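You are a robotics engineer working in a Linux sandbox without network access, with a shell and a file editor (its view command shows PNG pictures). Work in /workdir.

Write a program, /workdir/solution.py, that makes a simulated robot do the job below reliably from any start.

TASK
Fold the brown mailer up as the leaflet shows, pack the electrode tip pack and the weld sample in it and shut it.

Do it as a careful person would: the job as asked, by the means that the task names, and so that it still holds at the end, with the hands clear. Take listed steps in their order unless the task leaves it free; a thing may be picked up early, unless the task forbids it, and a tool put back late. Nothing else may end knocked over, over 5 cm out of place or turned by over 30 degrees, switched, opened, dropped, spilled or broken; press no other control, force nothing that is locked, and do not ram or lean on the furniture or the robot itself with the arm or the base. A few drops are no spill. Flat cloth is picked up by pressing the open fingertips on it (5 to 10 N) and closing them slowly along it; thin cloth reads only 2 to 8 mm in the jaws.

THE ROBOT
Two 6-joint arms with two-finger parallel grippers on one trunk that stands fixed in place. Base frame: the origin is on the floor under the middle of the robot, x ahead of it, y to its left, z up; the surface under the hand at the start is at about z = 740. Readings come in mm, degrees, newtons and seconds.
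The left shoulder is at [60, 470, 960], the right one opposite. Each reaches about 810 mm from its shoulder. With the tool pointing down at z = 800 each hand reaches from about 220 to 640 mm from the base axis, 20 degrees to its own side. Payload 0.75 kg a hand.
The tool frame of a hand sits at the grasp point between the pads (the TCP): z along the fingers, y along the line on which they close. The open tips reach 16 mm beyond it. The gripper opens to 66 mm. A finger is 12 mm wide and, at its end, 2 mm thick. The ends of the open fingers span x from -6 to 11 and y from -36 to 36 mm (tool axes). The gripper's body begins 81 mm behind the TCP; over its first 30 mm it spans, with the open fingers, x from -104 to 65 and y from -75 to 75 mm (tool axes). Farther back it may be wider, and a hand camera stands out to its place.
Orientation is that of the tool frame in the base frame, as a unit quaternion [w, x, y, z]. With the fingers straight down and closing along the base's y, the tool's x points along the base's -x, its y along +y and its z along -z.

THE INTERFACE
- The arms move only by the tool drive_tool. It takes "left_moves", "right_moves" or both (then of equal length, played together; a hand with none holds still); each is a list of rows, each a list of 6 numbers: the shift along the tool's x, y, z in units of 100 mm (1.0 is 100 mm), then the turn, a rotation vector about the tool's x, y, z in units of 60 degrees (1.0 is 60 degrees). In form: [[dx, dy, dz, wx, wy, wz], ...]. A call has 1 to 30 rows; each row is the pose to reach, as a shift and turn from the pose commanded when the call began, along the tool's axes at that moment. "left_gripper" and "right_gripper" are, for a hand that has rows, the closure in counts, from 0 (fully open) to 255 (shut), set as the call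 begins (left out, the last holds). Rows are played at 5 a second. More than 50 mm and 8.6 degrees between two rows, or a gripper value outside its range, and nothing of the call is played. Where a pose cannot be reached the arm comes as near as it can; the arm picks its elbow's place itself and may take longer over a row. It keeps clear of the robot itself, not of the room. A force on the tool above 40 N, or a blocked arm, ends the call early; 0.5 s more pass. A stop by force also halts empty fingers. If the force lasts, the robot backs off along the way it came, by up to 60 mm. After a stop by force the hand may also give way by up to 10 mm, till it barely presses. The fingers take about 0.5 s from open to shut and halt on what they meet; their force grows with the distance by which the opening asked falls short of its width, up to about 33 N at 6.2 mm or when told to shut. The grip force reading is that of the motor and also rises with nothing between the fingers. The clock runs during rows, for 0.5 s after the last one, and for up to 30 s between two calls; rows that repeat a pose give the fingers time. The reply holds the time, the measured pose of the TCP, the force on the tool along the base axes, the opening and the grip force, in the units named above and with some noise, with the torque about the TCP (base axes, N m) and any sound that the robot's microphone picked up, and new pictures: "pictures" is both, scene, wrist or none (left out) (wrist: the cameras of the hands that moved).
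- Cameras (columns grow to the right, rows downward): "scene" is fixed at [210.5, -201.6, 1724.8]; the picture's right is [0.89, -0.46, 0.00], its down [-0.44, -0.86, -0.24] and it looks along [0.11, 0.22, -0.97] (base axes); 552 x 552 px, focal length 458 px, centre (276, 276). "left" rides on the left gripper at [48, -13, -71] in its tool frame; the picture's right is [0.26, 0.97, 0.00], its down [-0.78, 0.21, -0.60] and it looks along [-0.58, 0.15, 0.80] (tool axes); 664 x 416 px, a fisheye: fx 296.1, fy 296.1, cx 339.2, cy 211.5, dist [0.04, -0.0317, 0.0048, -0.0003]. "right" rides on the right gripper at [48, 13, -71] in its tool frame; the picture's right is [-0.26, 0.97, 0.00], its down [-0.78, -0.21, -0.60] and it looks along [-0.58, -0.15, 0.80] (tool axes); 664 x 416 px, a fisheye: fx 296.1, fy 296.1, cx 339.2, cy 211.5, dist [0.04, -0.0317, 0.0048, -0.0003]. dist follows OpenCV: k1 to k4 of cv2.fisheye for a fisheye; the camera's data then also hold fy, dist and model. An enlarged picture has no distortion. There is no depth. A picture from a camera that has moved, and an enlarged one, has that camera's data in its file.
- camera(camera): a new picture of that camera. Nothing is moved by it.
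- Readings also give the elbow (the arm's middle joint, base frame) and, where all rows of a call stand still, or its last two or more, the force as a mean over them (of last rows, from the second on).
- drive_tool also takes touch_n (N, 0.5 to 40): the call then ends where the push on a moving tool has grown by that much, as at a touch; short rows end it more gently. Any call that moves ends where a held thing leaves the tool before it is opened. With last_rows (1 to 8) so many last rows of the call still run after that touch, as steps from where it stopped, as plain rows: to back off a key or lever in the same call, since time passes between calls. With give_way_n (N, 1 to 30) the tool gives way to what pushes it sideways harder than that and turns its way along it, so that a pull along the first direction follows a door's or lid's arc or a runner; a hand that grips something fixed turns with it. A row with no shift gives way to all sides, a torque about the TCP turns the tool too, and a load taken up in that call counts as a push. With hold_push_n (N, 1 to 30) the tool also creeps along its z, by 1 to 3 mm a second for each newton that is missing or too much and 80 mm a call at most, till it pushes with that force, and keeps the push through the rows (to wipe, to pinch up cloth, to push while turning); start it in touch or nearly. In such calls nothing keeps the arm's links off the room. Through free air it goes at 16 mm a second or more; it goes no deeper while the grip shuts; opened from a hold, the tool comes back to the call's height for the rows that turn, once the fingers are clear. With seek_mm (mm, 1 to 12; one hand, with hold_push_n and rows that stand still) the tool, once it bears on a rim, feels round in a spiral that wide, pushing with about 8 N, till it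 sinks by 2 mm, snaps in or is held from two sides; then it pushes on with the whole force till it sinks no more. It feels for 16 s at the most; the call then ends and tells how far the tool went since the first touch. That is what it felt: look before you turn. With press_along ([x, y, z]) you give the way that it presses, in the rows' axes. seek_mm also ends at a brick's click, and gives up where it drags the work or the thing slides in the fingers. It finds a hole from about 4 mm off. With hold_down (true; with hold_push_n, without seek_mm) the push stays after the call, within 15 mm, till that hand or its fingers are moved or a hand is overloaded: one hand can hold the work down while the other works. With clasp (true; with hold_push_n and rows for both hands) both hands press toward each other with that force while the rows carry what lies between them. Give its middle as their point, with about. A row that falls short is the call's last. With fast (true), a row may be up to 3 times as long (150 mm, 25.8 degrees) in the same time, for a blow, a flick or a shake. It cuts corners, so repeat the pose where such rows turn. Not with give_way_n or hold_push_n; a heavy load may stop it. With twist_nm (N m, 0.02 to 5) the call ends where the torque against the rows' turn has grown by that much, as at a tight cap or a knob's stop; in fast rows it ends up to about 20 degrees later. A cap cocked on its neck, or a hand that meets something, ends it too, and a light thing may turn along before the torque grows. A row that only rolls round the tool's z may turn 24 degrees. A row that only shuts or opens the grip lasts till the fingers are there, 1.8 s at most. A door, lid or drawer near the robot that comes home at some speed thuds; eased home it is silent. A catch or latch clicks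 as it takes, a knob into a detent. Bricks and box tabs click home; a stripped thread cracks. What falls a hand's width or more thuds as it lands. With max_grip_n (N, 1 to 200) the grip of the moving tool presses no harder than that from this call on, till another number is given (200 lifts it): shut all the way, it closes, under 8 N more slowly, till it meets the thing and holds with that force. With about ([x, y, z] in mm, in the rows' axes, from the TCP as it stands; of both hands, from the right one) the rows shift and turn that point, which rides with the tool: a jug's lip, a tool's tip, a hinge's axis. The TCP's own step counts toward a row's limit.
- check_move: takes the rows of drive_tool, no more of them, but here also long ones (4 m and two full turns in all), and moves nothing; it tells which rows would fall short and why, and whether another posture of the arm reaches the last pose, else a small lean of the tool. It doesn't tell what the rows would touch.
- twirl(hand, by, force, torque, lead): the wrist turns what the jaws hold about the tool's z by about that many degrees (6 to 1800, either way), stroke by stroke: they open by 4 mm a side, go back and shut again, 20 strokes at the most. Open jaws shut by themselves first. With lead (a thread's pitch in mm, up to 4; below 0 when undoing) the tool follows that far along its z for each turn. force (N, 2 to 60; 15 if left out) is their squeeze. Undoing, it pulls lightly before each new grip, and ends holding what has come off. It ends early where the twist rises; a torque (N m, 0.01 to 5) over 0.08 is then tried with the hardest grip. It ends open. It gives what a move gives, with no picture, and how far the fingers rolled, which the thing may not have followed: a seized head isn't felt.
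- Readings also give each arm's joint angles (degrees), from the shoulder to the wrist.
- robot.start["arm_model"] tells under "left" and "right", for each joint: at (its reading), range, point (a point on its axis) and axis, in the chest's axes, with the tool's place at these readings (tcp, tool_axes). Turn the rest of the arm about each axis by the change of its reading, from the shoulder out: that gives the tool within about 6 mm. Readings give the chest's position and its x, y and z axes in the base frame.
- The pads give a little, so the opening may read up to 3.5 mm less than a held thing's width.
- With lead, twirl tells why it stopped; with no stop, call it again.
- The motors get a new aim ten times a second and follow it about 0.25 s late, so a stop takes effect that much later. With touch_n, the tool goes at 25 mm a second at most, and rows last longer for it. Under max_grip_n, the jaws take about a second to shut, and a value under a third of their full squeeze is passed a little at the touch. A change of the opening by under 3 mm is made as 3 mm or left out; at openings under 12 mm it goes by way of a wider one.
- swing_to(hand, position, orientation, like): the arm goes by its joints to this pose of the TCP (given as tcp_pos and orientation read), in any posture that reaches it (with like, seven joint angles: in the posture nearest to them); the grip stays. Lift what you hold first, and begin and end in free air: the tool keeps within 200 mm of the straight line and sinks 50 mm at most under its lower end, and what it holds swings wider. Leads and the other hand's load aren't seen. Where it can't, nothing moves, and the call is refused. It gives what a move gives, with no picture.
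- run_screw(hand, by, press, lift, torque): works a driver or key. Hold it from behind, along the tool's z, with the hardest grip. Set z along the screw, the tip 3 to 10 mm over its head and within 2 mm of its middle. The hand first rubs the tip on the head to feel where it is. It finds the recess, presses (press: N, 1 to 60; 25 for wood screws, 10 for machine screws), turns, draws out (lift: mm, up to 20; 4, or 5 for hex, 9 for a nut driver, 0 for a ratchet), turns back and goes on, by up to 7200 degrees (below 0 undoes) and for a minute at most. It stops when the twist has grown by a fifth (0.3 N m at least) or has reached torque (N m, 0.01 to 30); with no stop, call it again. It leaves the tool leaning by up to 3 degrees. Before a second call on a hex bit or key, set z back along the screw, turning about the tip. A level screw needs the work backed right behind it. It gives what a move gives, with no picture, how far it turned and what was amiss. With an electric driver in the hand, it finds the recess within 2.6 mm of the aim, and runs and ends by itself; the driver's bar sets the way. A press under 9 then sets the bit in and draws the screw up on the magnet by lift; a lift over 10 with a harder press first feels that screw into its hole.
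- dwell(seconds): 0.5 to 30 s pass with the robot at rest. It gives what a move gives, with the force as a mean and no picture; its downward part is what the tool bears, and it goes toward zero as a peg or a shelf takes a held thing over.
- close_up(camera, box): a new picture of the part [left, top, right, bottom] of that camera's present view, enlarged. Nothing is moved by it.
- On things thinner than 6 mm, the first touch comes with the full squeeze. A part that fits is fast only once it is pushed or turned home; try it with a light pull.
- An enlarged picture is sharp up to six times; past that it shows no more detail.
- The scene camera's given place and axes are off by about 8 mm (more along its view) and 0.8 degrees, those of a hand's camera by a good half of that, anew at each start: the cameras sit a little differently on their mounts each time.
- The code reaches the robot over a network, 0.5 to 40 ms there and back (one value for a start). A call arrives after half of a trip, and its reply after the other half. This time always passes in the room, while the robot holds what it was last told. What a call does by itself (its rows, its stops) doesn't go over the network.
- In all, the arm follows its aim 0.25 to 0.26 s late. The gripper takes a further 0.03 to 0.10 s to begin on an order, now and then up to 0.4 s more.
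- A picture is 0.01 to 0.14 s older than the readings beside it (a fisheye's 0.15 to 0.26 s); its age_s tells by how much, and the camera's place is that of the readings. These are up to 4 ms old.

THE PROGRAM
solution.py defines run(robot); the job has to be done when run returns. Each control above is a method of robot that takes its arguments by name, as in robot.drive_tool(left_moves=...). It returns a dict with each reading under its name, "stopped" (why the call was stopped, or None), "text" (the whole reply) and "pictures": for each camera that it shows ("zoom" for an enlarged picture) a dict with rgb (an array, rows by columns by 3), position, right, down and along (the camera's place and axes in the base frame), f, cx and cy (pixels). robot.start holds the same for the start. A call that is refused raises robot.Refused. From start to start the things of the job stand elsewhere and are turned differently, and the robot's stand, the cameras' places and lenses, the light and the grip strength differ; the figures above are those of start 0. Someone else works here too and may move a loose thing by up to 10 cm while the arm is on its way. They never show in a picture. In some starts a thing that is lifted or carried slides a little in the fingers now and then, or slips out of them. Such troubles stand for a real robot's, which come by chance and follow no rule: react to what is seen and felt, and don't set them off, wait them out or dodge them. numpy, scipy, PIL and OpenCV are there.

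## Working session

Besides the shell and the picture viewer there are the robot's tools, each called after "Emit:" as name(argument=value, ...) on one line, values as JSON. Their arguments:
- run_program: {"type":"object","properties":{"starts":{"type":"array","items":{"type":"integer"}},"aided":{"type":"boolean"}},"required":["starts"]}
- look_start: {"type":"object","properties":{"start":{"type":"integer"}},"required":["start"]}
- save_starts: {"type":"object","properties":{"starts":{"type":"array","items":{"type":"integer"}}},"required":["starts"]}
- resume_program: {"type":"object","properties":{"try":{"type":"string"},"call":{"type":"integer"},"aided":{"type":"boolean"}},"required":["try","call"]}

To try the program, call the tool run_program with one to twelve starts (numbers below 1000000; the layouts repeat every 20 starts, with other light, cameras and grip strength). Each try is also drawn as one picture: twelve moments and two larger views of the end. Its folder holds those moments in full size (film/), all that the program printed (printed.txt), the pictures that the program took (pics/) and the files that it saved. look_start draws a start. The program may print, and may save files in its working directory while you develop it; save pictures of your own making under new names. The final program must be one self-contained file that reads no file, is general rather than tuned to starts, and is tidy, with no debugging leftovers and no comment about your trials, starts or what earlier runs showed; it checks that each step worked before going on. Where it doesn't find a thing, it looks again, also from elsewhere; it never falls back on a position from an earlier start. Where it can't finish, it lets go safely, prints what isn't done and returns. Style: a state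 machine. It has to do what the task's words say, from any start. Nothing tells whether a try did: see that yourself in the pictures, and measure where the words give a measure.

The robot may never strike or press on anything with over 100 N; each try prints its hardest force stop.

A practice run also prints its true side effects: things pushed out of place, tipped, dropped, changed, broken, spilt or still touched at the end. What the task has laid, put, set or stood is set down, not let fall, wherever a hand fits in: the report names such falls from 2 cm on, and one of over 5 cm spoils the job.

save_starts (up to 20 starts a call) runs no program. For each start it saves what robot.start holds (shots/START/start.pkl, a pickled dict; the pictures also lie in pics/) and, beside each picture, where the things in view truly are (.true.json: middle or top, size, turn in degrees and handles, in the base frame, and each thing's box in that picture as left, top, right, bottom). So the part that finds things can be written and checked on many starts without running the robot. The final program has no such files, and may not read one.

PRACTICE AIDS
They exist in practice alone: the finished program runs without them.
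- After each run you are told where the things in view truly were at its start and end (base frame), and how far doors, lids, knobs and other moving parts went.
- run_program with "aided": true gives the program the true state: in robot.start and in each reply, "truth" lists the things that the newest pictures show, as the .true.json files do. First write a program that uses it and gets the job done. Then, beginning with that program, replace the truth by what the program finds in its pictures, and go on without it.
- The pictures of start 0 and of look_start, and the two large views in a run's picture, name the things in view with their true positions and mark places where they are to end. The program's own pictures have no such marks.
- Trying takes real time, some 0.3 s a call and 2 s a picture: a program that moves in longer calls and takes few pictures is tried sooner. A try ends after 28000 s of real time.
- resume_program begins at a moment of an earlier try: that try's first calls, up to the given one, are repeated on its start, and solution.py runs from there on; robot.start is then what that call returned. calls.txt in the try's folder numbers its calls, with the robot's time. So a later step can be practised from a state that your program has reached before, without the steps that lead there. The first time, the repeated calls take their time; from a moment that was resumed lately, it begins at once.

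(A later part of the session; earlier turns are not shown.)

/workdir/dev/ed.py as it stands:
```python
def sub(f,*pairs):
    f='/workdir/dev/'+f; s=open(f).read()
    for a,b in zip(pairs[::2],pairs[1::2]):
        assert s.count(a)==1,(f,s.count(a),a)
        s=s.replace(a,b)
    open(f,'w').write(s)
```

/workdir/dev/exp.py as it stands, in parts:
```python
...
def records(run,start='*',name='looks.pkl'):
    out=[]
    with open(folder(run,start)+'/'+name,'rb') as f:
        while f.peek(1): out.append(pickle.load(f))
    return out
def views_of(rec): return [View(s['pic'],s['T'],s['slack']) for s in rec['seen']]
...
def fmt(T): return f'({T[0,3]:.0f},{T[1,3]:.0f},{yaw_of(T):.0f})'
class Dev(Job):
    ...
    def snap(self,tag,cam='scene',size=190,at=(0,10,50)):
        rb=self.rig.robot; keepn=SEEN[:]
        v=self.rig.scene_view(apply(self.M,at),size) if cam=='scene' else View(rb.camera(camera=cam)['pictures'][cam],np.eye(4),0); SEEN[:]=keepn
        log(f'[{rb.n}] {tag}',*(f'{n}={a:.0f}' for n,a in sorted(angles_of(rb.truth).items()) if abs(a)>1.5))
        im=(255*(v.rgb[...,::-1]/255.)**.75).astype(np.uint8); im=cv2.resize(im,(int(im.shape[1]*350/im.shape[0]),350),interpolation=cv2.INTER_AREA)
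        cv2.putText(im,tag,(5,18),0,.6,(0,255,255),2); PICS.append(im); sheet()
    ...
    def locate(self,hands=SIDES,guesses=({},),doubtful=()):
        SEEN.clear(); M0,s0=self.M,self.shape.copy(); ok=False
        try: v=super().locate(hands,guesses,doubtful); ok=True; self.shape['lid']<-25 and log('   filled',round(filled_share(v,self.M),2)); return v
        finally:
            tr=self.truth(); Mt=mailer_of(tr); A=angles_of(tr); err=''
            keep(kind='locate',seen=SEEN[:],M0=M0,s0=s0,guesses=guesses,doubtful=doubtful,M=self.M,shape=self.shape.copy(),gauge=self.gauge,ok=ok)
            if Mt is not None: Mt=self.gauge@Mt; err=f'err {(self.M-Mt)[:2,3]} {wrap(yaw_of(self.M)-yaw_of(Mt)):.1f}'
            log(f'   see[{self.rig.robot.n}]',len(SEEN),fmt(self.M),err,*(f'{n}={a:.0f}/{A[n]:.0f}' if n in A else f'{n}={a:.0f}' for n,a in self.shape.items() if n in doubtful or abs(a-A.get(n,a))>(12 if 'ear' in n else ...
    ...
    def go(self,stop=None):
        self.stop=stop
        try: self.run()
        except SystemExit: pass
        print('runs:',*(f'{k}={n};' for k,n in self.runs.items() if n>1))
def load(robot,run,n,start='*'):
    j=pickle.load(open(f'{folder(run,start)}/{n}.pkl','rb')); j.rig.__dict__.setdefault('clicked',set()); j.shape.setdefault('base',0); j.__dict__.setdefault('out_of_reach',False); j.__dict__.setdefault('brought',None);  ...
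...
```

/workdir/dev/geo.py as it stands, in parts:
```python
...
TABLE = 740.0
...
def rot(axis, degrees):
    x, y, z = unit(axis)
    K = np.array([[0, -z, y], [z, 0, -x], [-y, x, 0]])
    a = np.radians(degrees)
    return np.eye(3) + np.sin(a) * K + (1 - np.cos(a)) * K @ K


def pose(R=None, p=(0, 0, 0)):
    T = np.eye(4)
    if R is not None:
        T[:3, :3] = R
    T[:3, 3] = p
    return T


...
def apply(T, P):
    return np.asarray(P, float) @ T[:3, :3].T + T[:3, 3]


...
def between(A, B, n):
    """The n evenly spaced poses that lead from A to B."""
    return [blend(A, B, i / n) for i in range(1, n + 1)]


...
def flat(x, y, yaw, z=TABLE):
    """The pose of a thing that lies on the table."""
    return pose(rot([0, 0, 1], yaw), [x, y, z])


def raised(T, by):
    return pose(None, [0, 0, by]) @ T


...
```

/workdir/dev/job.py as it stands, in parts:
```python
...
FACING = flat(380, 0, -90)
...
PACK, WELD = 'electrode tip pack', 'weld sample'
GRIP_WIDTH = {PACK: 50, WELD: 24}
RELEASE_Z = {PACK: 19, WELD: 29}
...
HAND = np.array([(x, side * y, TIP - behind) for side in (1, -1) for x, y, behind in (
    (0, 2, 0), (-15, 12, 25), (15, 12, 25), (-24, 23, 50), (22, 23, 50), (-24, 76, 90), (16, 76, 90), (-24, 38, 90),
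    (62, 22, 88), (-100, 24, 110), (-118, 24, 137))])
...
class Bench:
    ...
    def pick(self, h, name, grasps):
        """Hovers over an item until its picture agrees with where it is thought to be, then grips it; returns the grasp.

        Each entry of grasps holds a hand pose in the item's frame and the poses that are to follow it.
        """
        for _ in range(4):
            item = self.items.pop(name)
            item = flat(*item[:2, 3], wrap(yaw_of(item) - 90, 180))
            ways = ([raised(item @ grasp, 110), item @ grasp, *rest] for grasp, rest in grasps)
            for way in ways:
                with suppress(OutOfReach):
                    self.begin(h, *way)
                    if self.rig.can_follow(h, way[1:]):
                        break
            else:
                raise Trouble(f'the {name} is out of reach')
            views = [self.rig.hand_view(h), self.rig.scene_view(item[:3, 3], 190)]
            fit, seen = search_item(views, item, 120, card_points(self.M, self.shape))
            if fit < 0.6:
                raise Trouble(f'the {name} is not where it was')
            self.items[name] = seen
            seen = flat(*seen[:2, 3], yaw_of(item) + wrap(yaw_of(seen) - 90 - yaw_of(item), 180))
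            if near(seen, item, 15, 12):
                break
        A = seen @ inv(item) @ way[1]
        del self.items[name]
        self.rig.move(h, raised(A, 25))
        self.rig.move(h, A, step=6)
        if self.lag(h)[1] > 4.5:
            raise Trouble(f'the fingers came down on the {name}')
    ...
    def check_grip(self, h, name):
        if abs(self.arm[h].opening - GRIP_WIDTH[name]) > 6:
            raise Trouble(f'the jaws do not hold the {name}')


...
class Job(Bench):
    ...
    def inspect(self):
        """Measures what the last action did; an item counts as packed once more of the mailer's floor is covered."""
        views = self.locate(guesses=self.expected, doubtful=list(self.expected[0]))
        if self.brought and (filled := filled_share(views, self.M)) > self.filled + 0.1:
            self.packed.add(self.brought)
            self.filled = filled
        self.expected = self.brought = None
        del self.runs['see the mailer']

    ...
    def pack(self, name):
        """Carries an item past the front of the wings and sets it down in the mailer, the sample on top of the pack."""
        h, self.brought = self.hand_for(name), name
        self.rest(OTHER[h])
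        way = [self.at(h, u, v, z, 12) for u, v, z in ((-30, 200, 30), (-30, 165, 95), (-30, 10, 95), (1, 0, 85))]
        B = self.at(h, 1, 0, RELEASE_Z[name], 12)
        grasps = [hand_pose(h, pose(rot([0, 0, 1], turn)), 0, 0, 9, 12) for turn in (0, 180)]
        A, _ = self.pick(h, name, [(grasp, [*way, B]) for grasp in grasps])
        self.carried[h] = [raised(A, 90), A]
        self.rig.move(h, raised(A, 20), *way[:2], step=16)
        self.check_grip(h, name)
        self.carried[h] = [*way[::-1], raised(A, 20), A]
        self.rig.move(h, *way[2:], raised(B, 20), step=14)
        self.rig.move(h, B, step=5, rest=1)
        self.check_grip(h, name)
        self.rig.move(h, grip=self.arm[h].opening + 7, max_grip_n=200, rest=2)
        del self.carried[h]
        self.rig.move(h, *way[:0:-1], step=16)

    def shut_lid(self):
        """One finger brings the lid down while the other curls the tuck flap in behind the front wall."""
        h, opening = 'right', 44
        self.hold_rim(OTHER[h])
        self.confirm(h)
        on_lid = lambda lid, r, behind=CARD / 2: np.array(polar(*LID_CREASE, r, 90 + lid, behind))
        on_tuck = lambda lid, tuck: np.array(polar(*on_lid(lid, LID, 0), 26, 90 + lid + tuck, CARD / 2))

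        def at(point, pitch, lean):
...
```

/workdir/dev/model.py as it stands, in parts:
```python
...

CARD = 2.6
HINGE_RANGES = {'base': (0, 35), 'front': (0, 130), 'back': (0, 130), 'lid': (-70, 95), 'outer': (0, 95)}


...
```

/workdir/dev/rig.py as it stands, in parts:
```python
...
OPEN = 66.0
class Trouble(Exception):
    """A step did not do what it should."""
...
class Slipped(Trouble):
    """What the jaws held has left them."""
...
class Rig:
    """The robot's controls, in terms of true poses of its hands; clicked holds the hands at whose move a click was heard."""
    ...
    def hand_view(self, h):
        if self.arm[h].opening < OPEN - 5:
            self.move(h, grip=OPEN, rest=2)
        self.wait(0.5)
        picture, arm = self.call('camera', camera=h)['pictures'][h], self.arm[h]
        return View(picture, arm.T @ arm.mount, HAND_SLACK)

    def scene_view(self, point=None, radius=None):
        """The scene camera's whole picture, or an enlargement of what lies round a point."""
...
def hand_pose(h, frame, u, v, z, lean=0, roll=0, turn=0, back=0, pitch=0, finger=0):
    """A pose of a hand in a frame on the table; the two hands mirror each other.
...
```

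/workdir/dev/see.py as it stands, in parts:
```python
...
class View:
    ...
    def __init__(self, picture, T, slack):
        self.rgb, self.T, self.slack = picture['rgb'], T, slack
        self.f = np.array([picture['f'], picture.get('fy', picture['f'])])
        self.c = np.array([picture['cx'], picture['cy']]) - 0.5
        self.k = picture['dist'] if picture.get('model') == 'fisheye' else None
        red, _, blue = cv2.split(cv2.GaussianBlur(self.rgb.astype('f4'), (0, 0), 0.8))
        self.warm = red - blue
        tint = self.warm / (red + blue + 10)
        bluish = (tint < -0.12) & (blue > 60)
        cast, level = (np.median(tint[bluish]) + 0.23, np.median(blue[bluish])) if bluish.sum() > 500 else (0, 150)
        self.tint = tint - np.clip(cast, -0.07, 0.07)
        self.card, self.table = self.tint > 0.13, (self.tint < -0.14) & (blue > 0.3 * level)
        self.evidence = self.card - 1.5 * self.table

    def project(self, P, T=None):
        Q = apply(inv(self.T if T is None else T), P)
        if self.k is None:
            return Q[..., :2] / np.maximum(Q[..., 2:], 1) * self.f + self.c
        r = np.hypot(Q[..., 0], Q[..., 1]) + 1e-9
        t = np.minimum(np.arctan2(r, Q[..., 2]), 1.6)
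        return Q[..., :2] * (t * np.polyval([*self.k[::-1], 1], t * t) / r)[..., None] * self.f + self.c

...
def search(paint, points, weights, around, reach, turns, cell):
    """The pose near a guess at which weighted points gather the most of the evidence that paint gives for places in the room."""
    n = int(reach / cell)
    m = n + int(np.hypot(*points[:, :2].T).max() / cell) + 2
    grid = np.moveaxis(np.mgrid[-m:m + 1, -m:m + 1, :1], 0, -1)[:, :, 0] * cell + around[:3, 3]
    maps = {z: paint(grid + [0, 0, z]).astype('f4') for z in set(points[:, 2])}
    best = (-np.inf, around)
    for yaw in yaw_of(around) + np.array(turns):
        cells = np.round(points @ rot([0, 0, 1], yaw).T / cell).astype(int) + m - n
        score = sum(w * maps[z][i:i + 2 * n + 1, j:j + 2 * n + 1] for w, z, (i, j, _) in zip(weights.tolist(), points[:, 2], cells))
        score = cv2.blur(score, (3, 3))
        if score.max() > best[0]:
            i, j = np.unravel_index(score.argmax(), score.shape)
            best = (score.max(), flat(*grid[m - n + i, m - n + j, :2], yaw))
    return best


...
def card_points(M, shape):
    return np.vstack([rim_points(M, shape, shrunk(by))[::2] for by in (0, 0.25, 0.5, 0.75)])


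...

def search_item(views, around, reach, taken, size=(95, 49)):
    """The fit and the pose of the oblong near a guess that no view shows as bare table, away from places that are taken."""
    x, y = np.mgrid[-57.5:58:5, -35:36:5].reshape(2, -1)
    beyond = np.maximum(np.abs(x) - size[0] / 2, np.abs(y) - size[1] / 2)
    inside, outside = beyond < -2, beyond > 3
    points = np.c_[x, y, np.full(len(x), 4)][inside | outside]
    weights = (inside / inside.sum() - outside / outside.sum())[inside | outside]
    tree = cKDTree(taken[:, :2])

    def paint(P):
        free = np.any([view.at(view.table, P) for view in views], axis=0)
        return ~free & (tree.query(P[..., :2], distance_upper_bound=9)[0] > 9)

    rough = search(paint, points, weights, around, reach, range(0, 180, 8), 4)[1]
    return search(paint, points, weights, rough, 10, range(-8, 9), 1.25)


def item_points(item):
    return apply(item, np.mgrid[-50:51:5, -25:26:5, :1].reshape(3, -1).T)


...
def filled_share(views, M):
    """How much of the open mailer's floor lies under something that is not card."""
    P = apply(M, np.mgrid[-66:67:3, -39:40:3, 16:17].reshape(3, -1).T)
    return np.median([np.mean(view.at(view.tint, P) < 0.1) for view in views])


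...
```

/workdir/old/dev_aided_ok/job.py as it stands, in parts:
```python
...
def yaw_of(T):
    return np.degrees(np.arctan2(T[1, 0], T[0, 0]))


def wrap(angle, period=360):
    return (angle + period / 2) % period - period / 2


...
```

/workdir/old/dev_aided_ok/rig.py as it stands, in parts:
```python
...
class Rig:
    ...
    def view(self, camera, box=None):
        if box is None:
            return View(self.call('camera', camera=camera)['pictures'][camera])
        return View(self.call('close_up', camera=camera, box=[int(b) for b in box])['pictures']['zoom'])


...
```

```bash
cd /workdir; python3 - <<'E'
import sys; sys.path.insert(0,'dev')
from ed import sub
sub('geo.py','''def raised(T, by):''','''def turned(T, yaw):
    return flat(*T[:2, 3], yaw, T[2, 3])


def raised(T, by):''')
sub('see.py','''        red, _, blue = cv2.split''','''        red, green, blue = cv2.split''',
'''        self.evidence = self.card - 1.5 * self.table
''','''        self.evidence = self.card - 1.5 * self.table
        redness = (red - 2 * green + blue) / (red + blue + 10)
        self.brown = self.card & (redness < np.sum(redness * self.card) / (self.card.sum() + 1) + 0.035)
''',
'''flat(*grid[m - n + i, m - n + j, :2], yaw))''','''pose(rot([0, 0, 1], yaw), grid[m - n + i, m - n + j]))''',
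'''def search_item(views, around, reach, taken, size=(95, 49)):
    """The fit and the pose of the oblong near a guess that no view shows as bare table, away from places that are taken."""
''','''def on_rim(item):
    return item[2, 3] > TABLE + WALL / 2


def search_item(views, around, reach, taken, size=(95, 49)):
    """The fit and the pose of the oblong near a guess that no view shows as bare table, away from places that are taken.

    An item that lies on the mailer's rim is told from the card by its colour instead.
    """
''',
'''        free = np.any([view.at(view.table, P) for view in views], axis=0)
''','''        if on_rim(around):
            return ~np.any([view.at(view.table | view.brown, P) for view in views], axis=0)
        free = np.any([view.at(view.table, P) for view in views], axis=0)
''')
sub('model.py','CARD = 2.6\n','CARD = 2.6\nWALL = 61.0\n')
E
cat > /tmp/rim.py <<'E'
import sys,time; sys.path.insert(0,'/workdir/dev')
from exp import *
for run in map(int,sys.argv[1:]):
  for d in sorted(glob.glob(f'/workdir/runs/{run:03d}_start*')):
    s=d.split('start')[-1]; out=[]
    for r in records(run,s):
        if r['kind']=='locate' and r['shape']['lid']<-25 and len(r['seen'])>=3 and len(out)<3:
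            vs=views_of(r)[-3:]; t0=time.time()
            fit,T=search_item(vs,raised(r['M'],WALL),110,card_points(r['M'],r['shape']))
            t=[t for x in r['seen'] for t in x['truth'] or [] if t['name'] in(PACK,WELD) and t['centre'][2]>790]
            out.append(f'{fit:.2f}'+(f' {fmt(T)} true {fmt(r["gauge"]@flat(*t[0]["centre"][:2],t[0]["yaw"]))} {time.time()-t0:.1f}s' if t else ''))
    print(run,s,'  '.join(out))
E
python3 /tmp/rim.py 72 66 70
cat > /tmp/clr.py <<'E'
import sys; sys.path.insert(0,'/workdir/dev')
from exp import *
sh=dict(front=89,back=91,fearL=90,fearR=90,bearL=90,bearR=90,outerL=90,outerR=90,topL=80,topR=80,innerL=99,innerR=99,wingL=95,wingR=95,tuck=50,lid=-38)
hull=np.array([a+(b-a)*s for a in HAND for b in HAND if a[1]*b[1]>0 and abs(a[2]-b[2])<45 for s in np.linspace(0,1,6)])
P=card_points(FACING,sh); P=P[(P[:,2]>TABLE+64)]; tr=cKDTree(P)
H=lambda op: hull+np.outer(np.sign(hull[:,1])*(hull[:,2]>-60),[0,op/2,0])
at=lambda u,v,z,**k: hand_pose('right',flat(380,0,0),u,v,z,12,**k)
for v in (10,25,35,45,55,70): print(v,round(min(tr.query(apply(T,H(57)))[0].min() for T in between(at(-30,v,95),at(1,0,85),12))))
for b in (0,8): print('rim',b,[round(tr.query(apply(at(-28,v,70,pitch=b),H(66)))[0].min()) for v in (40,55,70,85)])
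E
python3 /tmp/clr.py
```

```text
72 23 0.93 (352,-66,92) true (354,-66,90) 0.1s  0.92 (352,-67,90) true (354,-66,90) 0.1s  0.93 (353,-67,91) true (354,-66,90) 0.1s
66 15 0.02  0.13  0.35
66 16 0.00  0.08  0.26
66 18 0.00  0.14  0.36
66 19 0.38  0.33  0.37
66 22 
66 25 
66 27 0.00  0.12  0.39
66 28 0.02  0.10  0.30
70 20 0.00  0.14  0.38
70 22 0.01  0.13  0.22
70 23 0.01  0.10  0.33
70 25 0.02  0.12  0.34
70 29 0.01  0.10  0.32
70 32 0.00  0.12  0.30
70 37 0.03  0.09  0.27
70 39 0.36  0.13  0.41
70 41 0.00  0.10  0.33
70 44 0.00  0.12  0.29
70 50 0.02  0.12  0.37
70 53 0.21  0.23  0.34
10 9
25 8
35 8
45 6
55 4
70 2
rim 0 [3, 4, 1, 5]
rim 8 [7, 7, 11, 13]
```

```bash
cd /workdir; python3 - <<'E'
import sys; sys.path.insert(0,'dev')
from ed import sub
sub('job.py','''        """Measures what the last action did; an item counts as packed once more of the mailer's floor is covered."""
        views = self.locate(guesses=self.expected, doubtful=list(self.expected[0]))
        if self.brought and (filled := filled_share(views, self.M)) > self.filled + 0.1:
            self.packed.add(self.brought)
            self.filled = filled
''','''        views = self.locate(guesses=self.expected, doubtful=list(self.expected[0]))
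        if self.brought:
            self.check_packed(self.brought, views)
''',
'''    def shut_lid(self):''','''    def check_packed(self, name, views):
        """An item is packed when it covers more of the mailer's floor and has not been left lying on the rim."""
        fit, item = search_item(views, raised(self.M, WALL), 110, card_points(self.M, self.shape))
        filled = filled_share(views, self.M)
        if fit > 0.7:
            self.items[name] = item
        elif filled > self.filled + 0.1:
            self.packed.add(name)
            self.filled = filled

    def shut_lid(self):''',
'item = flat(*item[:2, 3], wrap(yaw_of(item) - 90, 180))','item = turned(item, wrap(yaw_of(item) - 90, 180))',
'seen = flat(*seen[:2, 3], yaw_of(item) + wrap(yaw_of(seen) - 90 - yaw_of(item), 180))','seen = turned(seen, yaw_of(item) + wrap(yaw_of(seen) - 90 - yaw_of(item), 180))',
'''        way = [self.at(h, u, v, z, 12) for u, v, z in ((-30, 200, 30), (-30, 165, 95), (-30, 10, 95), (1, 0, 85))]
''','''        low, high, *over = (self.at(h, u, v, z, 12) for u, v, z in ((-30, 200, 30), (-30, 165, 95), (-30, 35, 95), (1, 0, 85)))
        beside = [] if on_rim(self.items[name]) else [low, high]
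''',
'''[(grasp, [*way, B]) for grasp in grasps])
        self.carried[h] = [raised(A, 90), A]
        self.rig.move(h, raised(A, 20), *way[:2], step=16)
''','''[(grasp, [*beside, *over, B]) for grasp in grasps])
        self.carried[h] = [raised(A, 90), A]
        self.rig.move(h, raised(A, 20), *beside, step=16)
''',
'''        self.carried[h] = [*way[::-1], raised(A, 20), A]
        self.rig.move(h, *way[2:], raised(B, 20), step=14)
''','''        self.carried[h] = [*over[::-1], *beside[::-1], raised(A, 20), A]
        self.rig.move(h, *over, raised(B, 20), step=14)
''',
"self.rig.move(h, *way[:0:-1], step=16)","self.rig.move(h, *over[::-1], high, step=16)")
E
cat > solution.py <<'E'
import sys; sys.path.insert(0,'/workdir/dev')
from exp import *
def run(robot):
    j=load(robot,70,459,23)
    op=Rig.move; drops=eval(open('/tmp/drop.txt').read())
    def move(self,h,*way,**k):
        if k.get('step')==14 and h in j.carried and drops[j.brought]:
            u,v=drops[j.brought].pop(0)
            op(self,h,*([j.at(h,-30,35,95,12)] if v<35 else []),j.at(h,u,v,95,12),step=14)
            op(self,h,grip=OPEN,max_grip_n=200,rest=4)
            op(self,h,j.at(h,-30,max(v,35),115,12),j.at(h,-30,200,115,12))
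            j.snap(f'dropped {v}',size=170); j.snap('dropped',h)
            raise Slipped('let go on purpose')
        return op(self,h,*way,**k)
    Rig.move=move
    st=Dev.states
    Dev.states=lambda s:(x._replace(tries=4) if 'pack the' in x.aim else x for x in st(s))
    j.go(stop='shut the lid')
    j.snap('end',size=170)
E
echo "{PACK:[(-30,75),(-30,48)],WELD:[(-30,62),(-30,38)]}" > /tmp/drop.txt
```

```text
(no output)
```

Emit:
resume_program(try="070_start23", call=459, aided=true)

```text
start 23: the program ran to its end; ended at 979 s after 208 calls; force stops 0; side effects: none; picture: runs/073_start23/film.png
truly, at the start (base frame, mm): brown mailer middle [336.0, -30.0, 741.0], turned -12.0 degrees; electrode tip pack middle [292.0, -233.0, 748.0], turned 71.0 degrees; brown mailer inside top [337.0, -26.0, 743.0], turned -12.0 degrees; weld sample middle [392.0, 254.0, 748.0], turned 14.0 degrees; brown mailer right front ear middle [419.0, -123.0, 741.0], turned to -0.0 degrees (shut 90.0, open 0.0); brown mailer front wall middle [321.0, -104.0, 741.0], turned to 0.0 degrees (shut 90.0, open 0.0); brown mailer lid middle [367.0, 116.0, 741.0], turned to -0.0 degrees (shut 90.0, open 0.0); brown mailer left lid wing middle [276.0, 135.0, 741.0], turned to 0.0 degrees (shut 90.0, open 0.0); brown mailer right outer wall middle [447.0, -53.0, 741.0], turned to -0.0 degrees (shut 90.0, open 0.0); brown mailer tuck flap middle [381.0, 185.0, 741.0], turned to -0.0 degrees (shut 90.0, open 0.0); brown mailer back wall middle [352.0, 44.0, 741.0], turned to -0.0 degrees (shut 90.0, open 0.0); brown mailer right wall top middle [478.0, -59.0, 741.0], turned to -0.0 degrees (shut 90.0, open 0.0); brown mailer left front ear middle [224.0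, -82.0, 741.0], turned to -0.0 degrees (shut 90.0, open 0.0); brown mailer left back ear middle [253.0, 63.0, 741.0], turned to 0.0 degrees (shut 90.0, open 0.0); brown mailer right lid wing middle [458.0, 97.0, 741.0], turned to 0.0 degrees (shut 90.0, open 0.0); brown mailer right inner wall middle [509.0, -66.0, 741.0], turned to -0.0 degrees (shut 90.0, open 0.0)
truly, at the end (base frame, mm): 
truly, parts that move: brown mailer right front ear turns from 90 (shut) to 0 (open) degrees: -0 at the start, -0 to 89.4 on the way, 89.4 at the end; brown mailer front wall turns from 90 (shut) to 0 (open) degrees: 0 at the start, 0 to 89.6 on the way, 89.4 at the end; brown mailer lid turns from 90 (shut) to 0 (open) degrees: -0 at the start, -38.1 to -0 on the way, -38 at the end; brown mailer left lid wing turns from 90 (shut) to 0 (open) degrees: 0 at the start, 0 to 95.4 on the way, 95.4 at the end; brown mailer right outer wall turns from 90 (shut) to 0 (open) degrees: -0 at the start, -0 to 89.6 on the way, 89.6 at the end; brown mailer tuck flap turns from 90 (shut) to 0 (open) degrees: -0 at the start, -0 to 50 on the way, 49.7 at the end; brown mailer back wall turns from 90 (shut) to 0 (open) degrees: -0 at the start, -0 to 89.3 on the way, 89.3 at the end; brown mailer right wall top turns from 90 (shut) to 0 (open) degrees: -0 at the start, -0 to 80.7 on the way, 80.7 at the end
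pack the electrode tip pack
trying to pack the electrode tip pack: let go on purpose
see the mailer
pack the electrode tip pack
trying to pack the electrode tip pack: let go on purpose
see the mailer
pack the electrode tip pack
see the mailer
pack the weld sample
trying to pack the weld sample: let go on purpose
see the mailer
pack the weld sample
trying to pack the weld sample: let go on purpose
see the mailer
pack the weld sample
trying to pack the weld sample: the jaws do not hold the weld sample
see the mailer
pack the weld sample
trying to pack the weld sample: the jaws do not hold the weld sample
see the mailer
not done: could not pack the weld sample, nor do what comes after it
runs: pack the electrode tip pack=3; pack the weld sample=4;
```

View /workdir/view/a.png

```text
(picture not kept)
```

```bash
cd /workdir; d=$(ls -d runs/* | tail -1); grep -v "dropped\|^   see" $d/log.txt | cut -c1-160
```

```text
[459 0s] pack the electrode tip pack
   pick elec 1 o49.6 [-0.5 -1.7]
   TROUBLE 474 let go on purpose
   filled 0.05
[487 765s] pack the electrode tip pack
   pick elec 1 o49.6 [-0.5  0.2]
   TROUBLE 502 let go on purpose
   filled 0.14
[514 798s] pack the electrode tip pack
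   pick elec 1 o49.6 [-0.6  1.2]
   filled 0.22
[536 824s] pack the weld sample
   pick weld 1 o23.5 [-0.6 -5.7]
   TROUBLE 551 let go on purpose
   filled 0.47
[564 869s] pack the weld sample
   pick weld 2 o23.5 [ 14.  -38.3]
   TROUBLE 584 let go on purpose
   filled 0.22
[596 906s] pack the weld sample
   survey weld (339,184,98) err [ 1.8 -1. ] -1
   pick weld 1 o47.6 False
   TROUBLE 619 the jaws do not hold the weld sample
   filled 0.22
[630 940s] pack the weld sample
   survey weld (340,187,98)
   pick weld 1 o47.6 []
   TROUBLE 653 the jaws do not hold the weld sample
   filled 0.22
[667] end back=89 fearL=89 front=89 innerL=97 innerR=98 lid=-38 outerL=90 outerR=90 topL=82 topR=81 tuck=50 wingL=95
```

```bash
cd /workdir; cat > /tmp/rim2.py <<'E'
import sys,time; sys.path.insert(0,'/workdir/dev')
from exp import *
ims=[]
for r in records(73,23):
    t=[t for x in r['seen'] for t in x['truth'] or [] if t['name']==WELD and t['centre'][2]>790]
    if not t or r['kind']=='survey': continue
    vs=views_of(r); tr=r["gauge"]@flat(*t[0]["centre"][:2],t[0]["yaw"],TABLE+WALL)
    groups=[vs] if r['kind']=='locate' else [vs[i:i+2] for i in range(0,len(vs),2)]
    for g in groups:
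        fit,T=search_item(g,raised(r['M'],WALL),110,card_points(r['M'],r['shape']))
        print(r['kind'],round(fit,2),fmt(T),'true',fmt(tr),t[0]['centre'])
        for v in g:
            im=v.rgb[...,::-1].copy()
            for X,c in((T,(0,0,255)),(tr,(0,255,0))):
                cv2.polylines(im,[v.project(apply(X,[(-47,-24,4),(47,-24,4),(47,24,4),(-47,24,4)])).astype(np.int32)],True,c,1)
            ims.append(cv2.resize(im,(int(im.shape[1]*330/im.shape[0]),330),interpolation=cv2.INTER_AREA))
rows=[np.hstack(x) for x in (ims[:3],ims[3:7])]; W=max(r.shape[1] for r in rows)
cv2.imwrite('/workdir/view/a.png',np.vstack([np.pad(r,((0,0),(0,W-r.shape[1]),(0,0))) for r in rows]))
E
python3 /tmp/rim2.py
```

```text
locate 0.92 (350,67,-87) true (352,68,93) [354.0, 65.0, 809.0]
pick 0.72 (363,36,-76) true (352,68,93) [354.0, 65.0, 809.0]
pick 0.7 (365,29,-75) true (352,68,93) [354.0, 65.0, 809.0]
```

View /workdir/view/a.png

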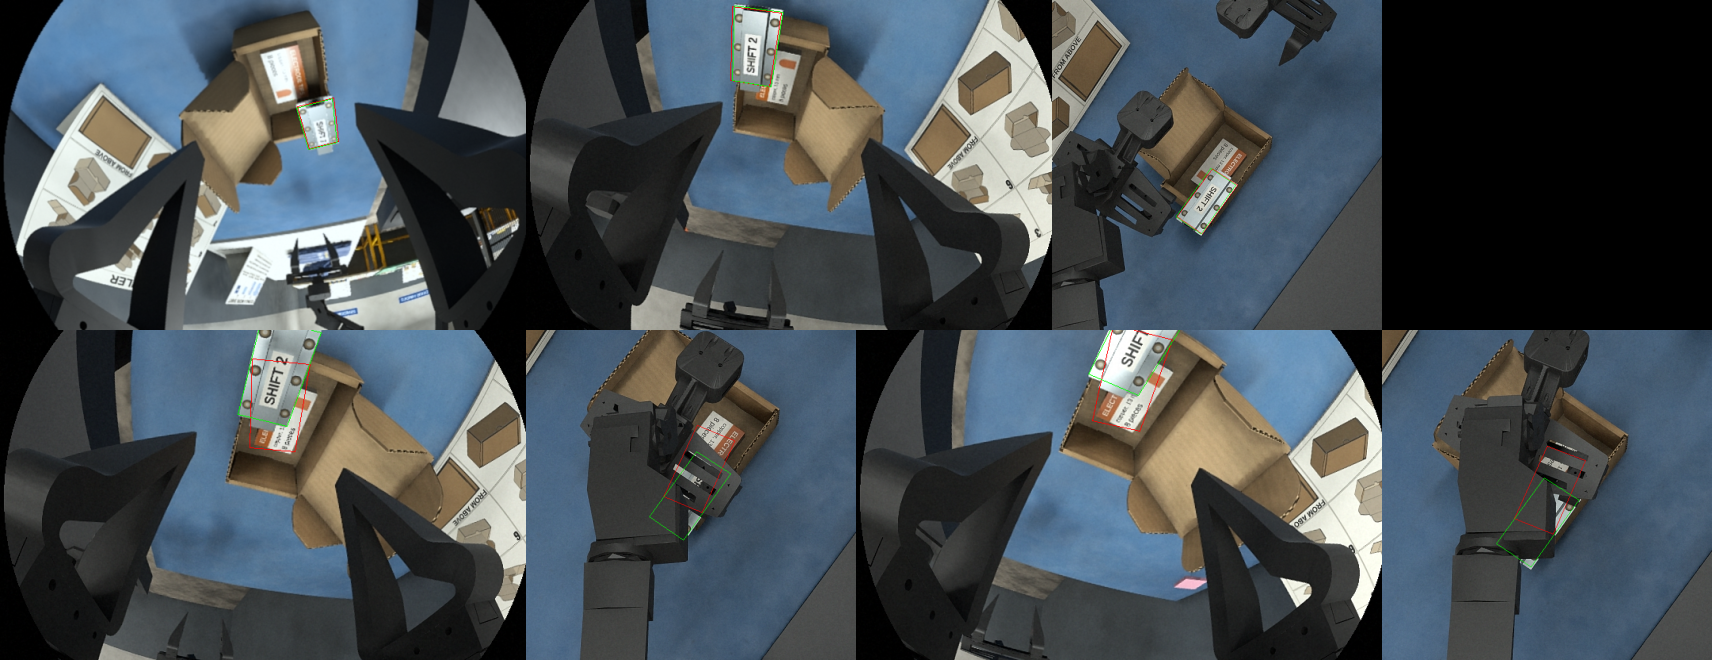

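```bash
cd /workdir; python3 - <<'E'
import sys; sys.path.insert(0,'dev')
from ed import sub
s=open('dev/see.py').read()
a=s.index('def on_rim(item):'); b=s.index('def item_points(item):')
s=s[:a]+'''def search_oblong(covered, around, reach, size=(95, 49)):
    """The fit and the pose near a guess of an item's oblong, which is covered inside and clear all round."""
    x, y = np.mgrid[-57.5:58:5, -35:36:5].reshape(2, -1)
    beyond = np.maximum(np.abs(x) - size[0] / 2, np.abs(y) - size[1] / 2)
    inside, outside = beyond < -2, beyond > 3
    points = np.c_[x, y, np.full(len(x), 4)][inside | outside]
    weights = (inside / inside.sum() - outside / outside.sum())[inside | outside]
    rough = search(covered, points, weights, around, reach, range(0, 180, 8), 4)[1]
    return search(covered, points, weights, rough, 10, range(-8, 9), 1.25)


def search_item(views, around, reach, taken):
    """Looks for an item on the table: no view shows bare table there, and the place is not among those taken."""
    tree = cKDTree(taken[:, :2])

    def covered(P):
        free = np.any([view.at(view.table, P) for view in views], axis=0)
        return ~free & (tree.query(P[..., :2], distance_upper_bound=9)[0] > 9)

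    return search_oblong(covered, around, reach)


def search_rim(views, M):
    """Looks for an item on top of the mailer's walls: no view shows table or brown card there."""
    return search_oblong(lambda P: ~np.any([view.at(view.table | view.brown, P) for view in views], axis=0), raised(M, WALL), 110)


def on_rim(item):
    return item[2, 3] > TABLE + WALL / 2


'''+s[b:]
open('dev/see.py','w').write(s)
sub('job.py',"fit, item = search_item(views, raised(self.M, WALL), 110, card_points(self.M, self.shape))","fit, item = search_rim(views, self.M)",
'''            item = self.items.pop(name)
            item = turned(item, wrap(yaw_of(item) - 90, 180))
''','''            seen = self.items.pop(name)
            item = turned(seen, wrap(yaw_of(seen) - 90, 180))
''',
'''            views = [self.rig.hand_view(h), self.rig.scene_view(item[:3, 3], 190)]
            fit, seen = search_item(views, item, 120, card_points(self.M, self.shape))
            if fit < 0.6:
                raise Trouble(f'the {name} is not where it was')
''','''            if not on_rim(item):
                views = [self.rig.hand_view(h), self.rig.scene_view(item[:3, 3], 190)]
                fit, seen = search_item(views, item, 120, card_points(self.M, self.shape))
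                if fit < 0.6:
                    raise Trouble(f'the {name} is not where it was')
''',
"GRIP_WIDTH = {PACK: 50, WELD: 24}","# The sample is gripped by its ridge, or by its flanges if it lies upside down.\nGRIP_WIDTHS = {PACK: [50], WELD: [24, 48]}",
"if abs(self.arm[h].opening - GRIP_WIDTH[name]) > 6:","if all(abs(self.arm[h].opening - width) > 6 for width in GRIP_WIDTHS[name]):")
E
sed -i "s/x._replace(tries=4)/x._replace(tries=5)/; s/j.go(stop='shut the lid')/j.go()/" solution.py
echo "{PACK:[(-30,105),(-22,26)],WELD:[(-30,62),(-30,112),(-27,31)]}" > /tmp/drop.txt
```

```text
(no output)
```

Emit:
resume_program(try="070_start23", call=459, aided=true)

```text
start 23: the program ran to its end; ended at 1009 s after 196 calls; force stops 0; side effects: none; picture: runs/074_start23/film.png
truly, at the start (base frame, mm): brown mailer middle [336.0, -30.0, 741.0], turned -12.0 degrees; electrode tip pack middle [292.0, -233.0, 748.0], turned 71.0 degrees; brown mailer inside top [337.0, -26.0, 743.0], turned -12.0 degrees; weld sample middle [392.0, 254.0, 748.0], turned 14.0 degrees; brown mailer right front ear middle [419.0, -123.0, 741.0], turned to -0.0 degrees (shut 90.0, open 0.0); brown mailer front wall middle [321.0, -104.0, 741.0], turned to 0.0 degrees (shut 90.0, open 0.0); brown mailer lid middle [367.0, 116.0, 741.0], turned to -0.0 degrees (shut 90.0, open 0.0); brown mailer left lid wing middle [276.0, 135.0, 741.0], turned to 0.0 degrees (shut 90.0, open 0.0); brown mailer right outer wall middle [447.0, -53.0, 741.0], turned to -0.0 degrees (shut 90.0, open 0.0); brown mailer tuck flap middle [381.0, 185.0, 741.0], turned to -0.0 degrees (shut 90.0, open 0.0); brown mailer back wall middle [352.0, 44.0, 741.0], turned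 to -0.0 degrees (shut 90.0, open 0.0); brown mailer right wall top middle [478.0, -59.0, 741.0], turned to -0.0 degrees (shut 90.0, open 0.0); brown mailer left front ear middle [224.0, -82.0, 741.0], turned to -0.0 degrees (shut 90.0, open 0.0); brown mailer left back ear middle [253.0, 63.0, 741.0], turned to 0.0 degrees (shut 90.0, open 0.0); brown mailer right lid wing middle [458.0, 97.0, 741.0], turned to 0.0 degrees (shut 90.0, open 0.0); brown mailer right inner wall middle [509.0, -66.0, 741.0], turned to -0.0 degrees (shut 90.0, open 0.0)
truly, at the end (base frame, mm): brown mailer middle [393.0, -6.0, 741.0], turned -96.0 degrees; electrode tip pack middle [352.0, -134.0, 748.0], turned 89.0 degrees; weld sample middle [382.0, 14.0, 751.0], turned 84.0 degrees; brown mailer right wall top middle [385.0, -86.0, 800.0], turned to 79.3 degrees (shut 90.0, open 0.0); brown mailer left wall top middle [400.0, 74.0, 800.0], turned to 82.4 degrees (shut 90.0, open 0.0); brown mailer right outer wall middle [385.0, -89.0, 771.0], turned to 89.6 degrees (shut 90.0, open 0.0); brown mailer right front ear middle [358.0, -83.0, 769.0], turned to 89.4 degrees (shut 90.0, open 0.0); brown mailer right inner wall middle [385.0, -82.0, 773.0], turned to 99.9 degrees (shut 90.0, open 0.0); brown mailer left front ear middle [374.0, 76.0, 769.0], turned to 89.4 degrees (shut 90.0, open 0.0); brown mailer left outer wall middle [401.0, 77.0, 771.0], turned to 89.6 degrees (shut 90.0, open 0.0); brown mailer right lid wing middle [388.0, -76.0, 777.0], turned to 94.3 degrees (shut 90.0, open 0.0); brown mailer left inner wall middle [400.0, 70.0, 772.0], turned to 96.8 degrees (shut 90.0, open 0.0); brown mailer left lid wing middle [400.0, 52.0, 782.0], turned to 131.5 degrees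 (shut 90.0, open 0.0); brown mailer lid middle [393.0, -6.0, 797.0], turned to 91.5 degrees (shut 90.0, open 0.0); brown mailer front wall middle [346.0, -1.0, 770.0], turned to 89.3 degrees (shut 90.0, open 0.0); brown mailer tuck flap middle [349.0, -2.0, 770.0], turned to 88.0 degrees (shut 90.0, open 0.0)
truly, parts that move: brown mailer right front ear turns from 90 (shut) to 0 (open) degrees: -0 at the start, -0 to 89.4 on the way, 89.4 at the end; brown mailer front wall turns from 90 (shut) to 0 (open) degrees: 0 at the start, 0 to 89.9 on the way, 89.3 at the end; brown mailer lid turns from 90 (shut) to 0 (open) degrees: -0 at the start, -37.9 to 91.5 on the way, 91.5 at the end; brown mailer left lid wing turns from 90 (shut) to 0 (open) degrees: 0 at the start, 0 to 132 on the way, 131.5 at the end; brown mailer right outer wall turns from 90 (shut) to 0 (open) degrees: -0 at the start, -0 to 89.6 on the way, 89.6 at the end; brown mailer tuck flap turns from 90 (shut) to 0 (open) degrees: -0 at the start, -0 to 109.5 on the way, 88 at the end; brown mailer back wall turns from 90 (shut) to 0 (open) degrees: -0 at the start, -0 to 91.3 on the way, 91.1 at the end; brown mailer right wall top turns from 90 (shut) to 0 (open) degrees: -0 at the start, -0 to 79.3 on the way, 79.3 at the end
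pack the electrode tip pack
trying to pack the electrode tip pack: let go on purpose
see the mailer
turn the front to the robot
see the mailer
pack the weld sample
trying to pack the weld sample: let go on purpose
see the mailer
pack the weld sample
trying to pack the weld sample: let go on purpose
see the mailer
pack the weld sample
trying to pack the weld sample: let go on purpose
see the mailer
shut the lid
see the mailer
shut the lid
see the mailer
done: the mailer is folded, packed and shut
runs: turn the front to the robot=2; pack the weld sample=3; shut the lid=2;
```

View /workdir/view/a.png

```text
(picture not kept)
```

```bash
cd /workdir; d=$(ls -d runs/* | tail -1); grep -v "dropped\|^   see" $d/log.txt | cut -c1-160
```

```text
[459 0s] pack the electrode tip pack
   pick elec 1 o49.6 [-0.5 -1.7]
   TROUBLE 474 let go on purpose
   filled 0.12
[487 764s] turn the front to the robot
   filled 0.0
[503 784s] pack the weld sample
   pick weld 1 o23.5 [-0.6 -5.7]
   TROUBLE 518 let go on purpose
   filled 0.27
[531 829s] pack the weld sample
   pick weld 0 o23.5 []
   TROUBLE 543 let go on purpose
   filled 0.0
[555 861s] pack the weld sample
   survey weld (345,141,93) err [-1.1  1.1] 2
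   pick weld 1 o23.5 [ 0.2 -1.6]
   TROUBLE 584 let go on purpose
   filled 0.38
[597 917s] shut the lid
   filled 0.41
[626 965s] shut the lid
[655] end fearL=89 fearR=89 front=89 innerL=97 innerR=100 lid=92 outerL=90 outerR=90 topL=82 topR=79 wingL=132 wingR=94
```

```bash
cd /workdir; grep "see\[" runs/074_start23/log.txt | cut -c1-150; cat /tmp/v1.py; python3 /tmp/v1.py 74 23 487
```

```text
   see[487] 3 (389,69,-88) err [-0.1 -0.8] -0.3 wingR=95/95 wingL=98/95
   see[503] 3 (382,1,-89) err [-0.8 -0.1] 0.1
   see[531] 3 (383,1,-90) err [-0.  -0.1] -0.4 wingR=95/94 wingL=96/95
   see[555] 3 (389,-2,-93) err [-0.6 -0.6] -0.1 wingR=95/94 wingL=97/95
   see[597] 3 (391,-3,-95) err [-0.7 -0.2] -0.3 wingR=95/94 wingL=97/95
   see[604] 2 (391,-2,-95) err [0.3 1. ] 0.0
   see[626] 3 (391,-3,-95) err [-0.7 -0.1] -0.2 lid=80/80 tuck=90/99 wingL=96/103
   see[633] 2 (391,-2,-95) err [-0.6  0.3] 0.0 tuck=90/99 wingL=96/102
   see[652] 3 (391,-3,-95) err [-0.8 -0.5] 0.3 lid=90/92 tuck=88/88 wingL=96/132
import sys; sys.path.insert(0,'/workdir/dev')
from exp import *
run,start,n=int(sys.argv[1]),sys.argv[2],int(sys.argv[3])
r=[r for r in records(run,start) if r['kind']=='locate' and r['seen'][-1]['n']==n][0]
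V=views_of(r); nh=int(sys.argv[4]) if len(sys.argv)>4 else 2
print({k:round(v) for k,v in r['s0'].items()})
ims=[]
for i in range(0,len(V),nh):
    views=V[i:i+nh]; guess=r['s0']|r['guesses'][0]; M=r['M0']
    loose = {name: 3 for name, F in panel_frames(guess).items() if F[2, 2] < 0.999} | dict.fromkeys(r['doubtful'], 8)
    place, shape = refine(views, M, guess, loose, reaches=(20, 12, 7))[:2]
    place, shape, _, agree, _ = refine(views, place, shape, loose, reaches=(10, 6, 4, 3))
    print(fmt(place),agree,[overlap([v],place,shape)[1].round(3) for v in views])
    for v in views:
        im=(255*(v.rgb[...,::-1]/255.)**.75).astype(np.uint8).copy(); mask=v.silhouette(rim_points(place,shape),1)
        im[(mask>0)&v.table]=(255,0,255)
        cs,_=cv2.findContours(mask,cv2.RETR_LIST,cv2.CHAIN_APPROX_NONE); cv2.drawContours(im,cs,-1,(0,255,0),1)
        ims.append(cv2.resize(im,(int(im.shape[1]*416/im.shape[0]),416),interpolation=cv2.INTER_AREA))
rows=[np.hstack(ims[i:i+nh]) for i in range(0,len(ims),nh)]; W=max(r.shape[1] for r in rows)
cv2.imwrite('/workdir/view/a.png',np.vstack([np.pad(r,((0,0),(0,W-r.shape[1]),(0,0))) for r in rows]))
{'base': 0, 'front': 89, 'back': 89, 'lid': -37, 'tuck': 50, 'fearR': 96, 'bearR': 98, 'wingR': 95, 'outerR': 90, 'topR': 82, 'innerR': 97, 'fearL': 96, 'bearL': 96, 'wingL': 97, 'outerL': 90, 'topL': 82, 'innerL': 97}
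(383,7,-92) 83 [np.float64(0.202), np.float64(0.339)]
(382,-50,-96) 29 [np.float64(0.649)]
```

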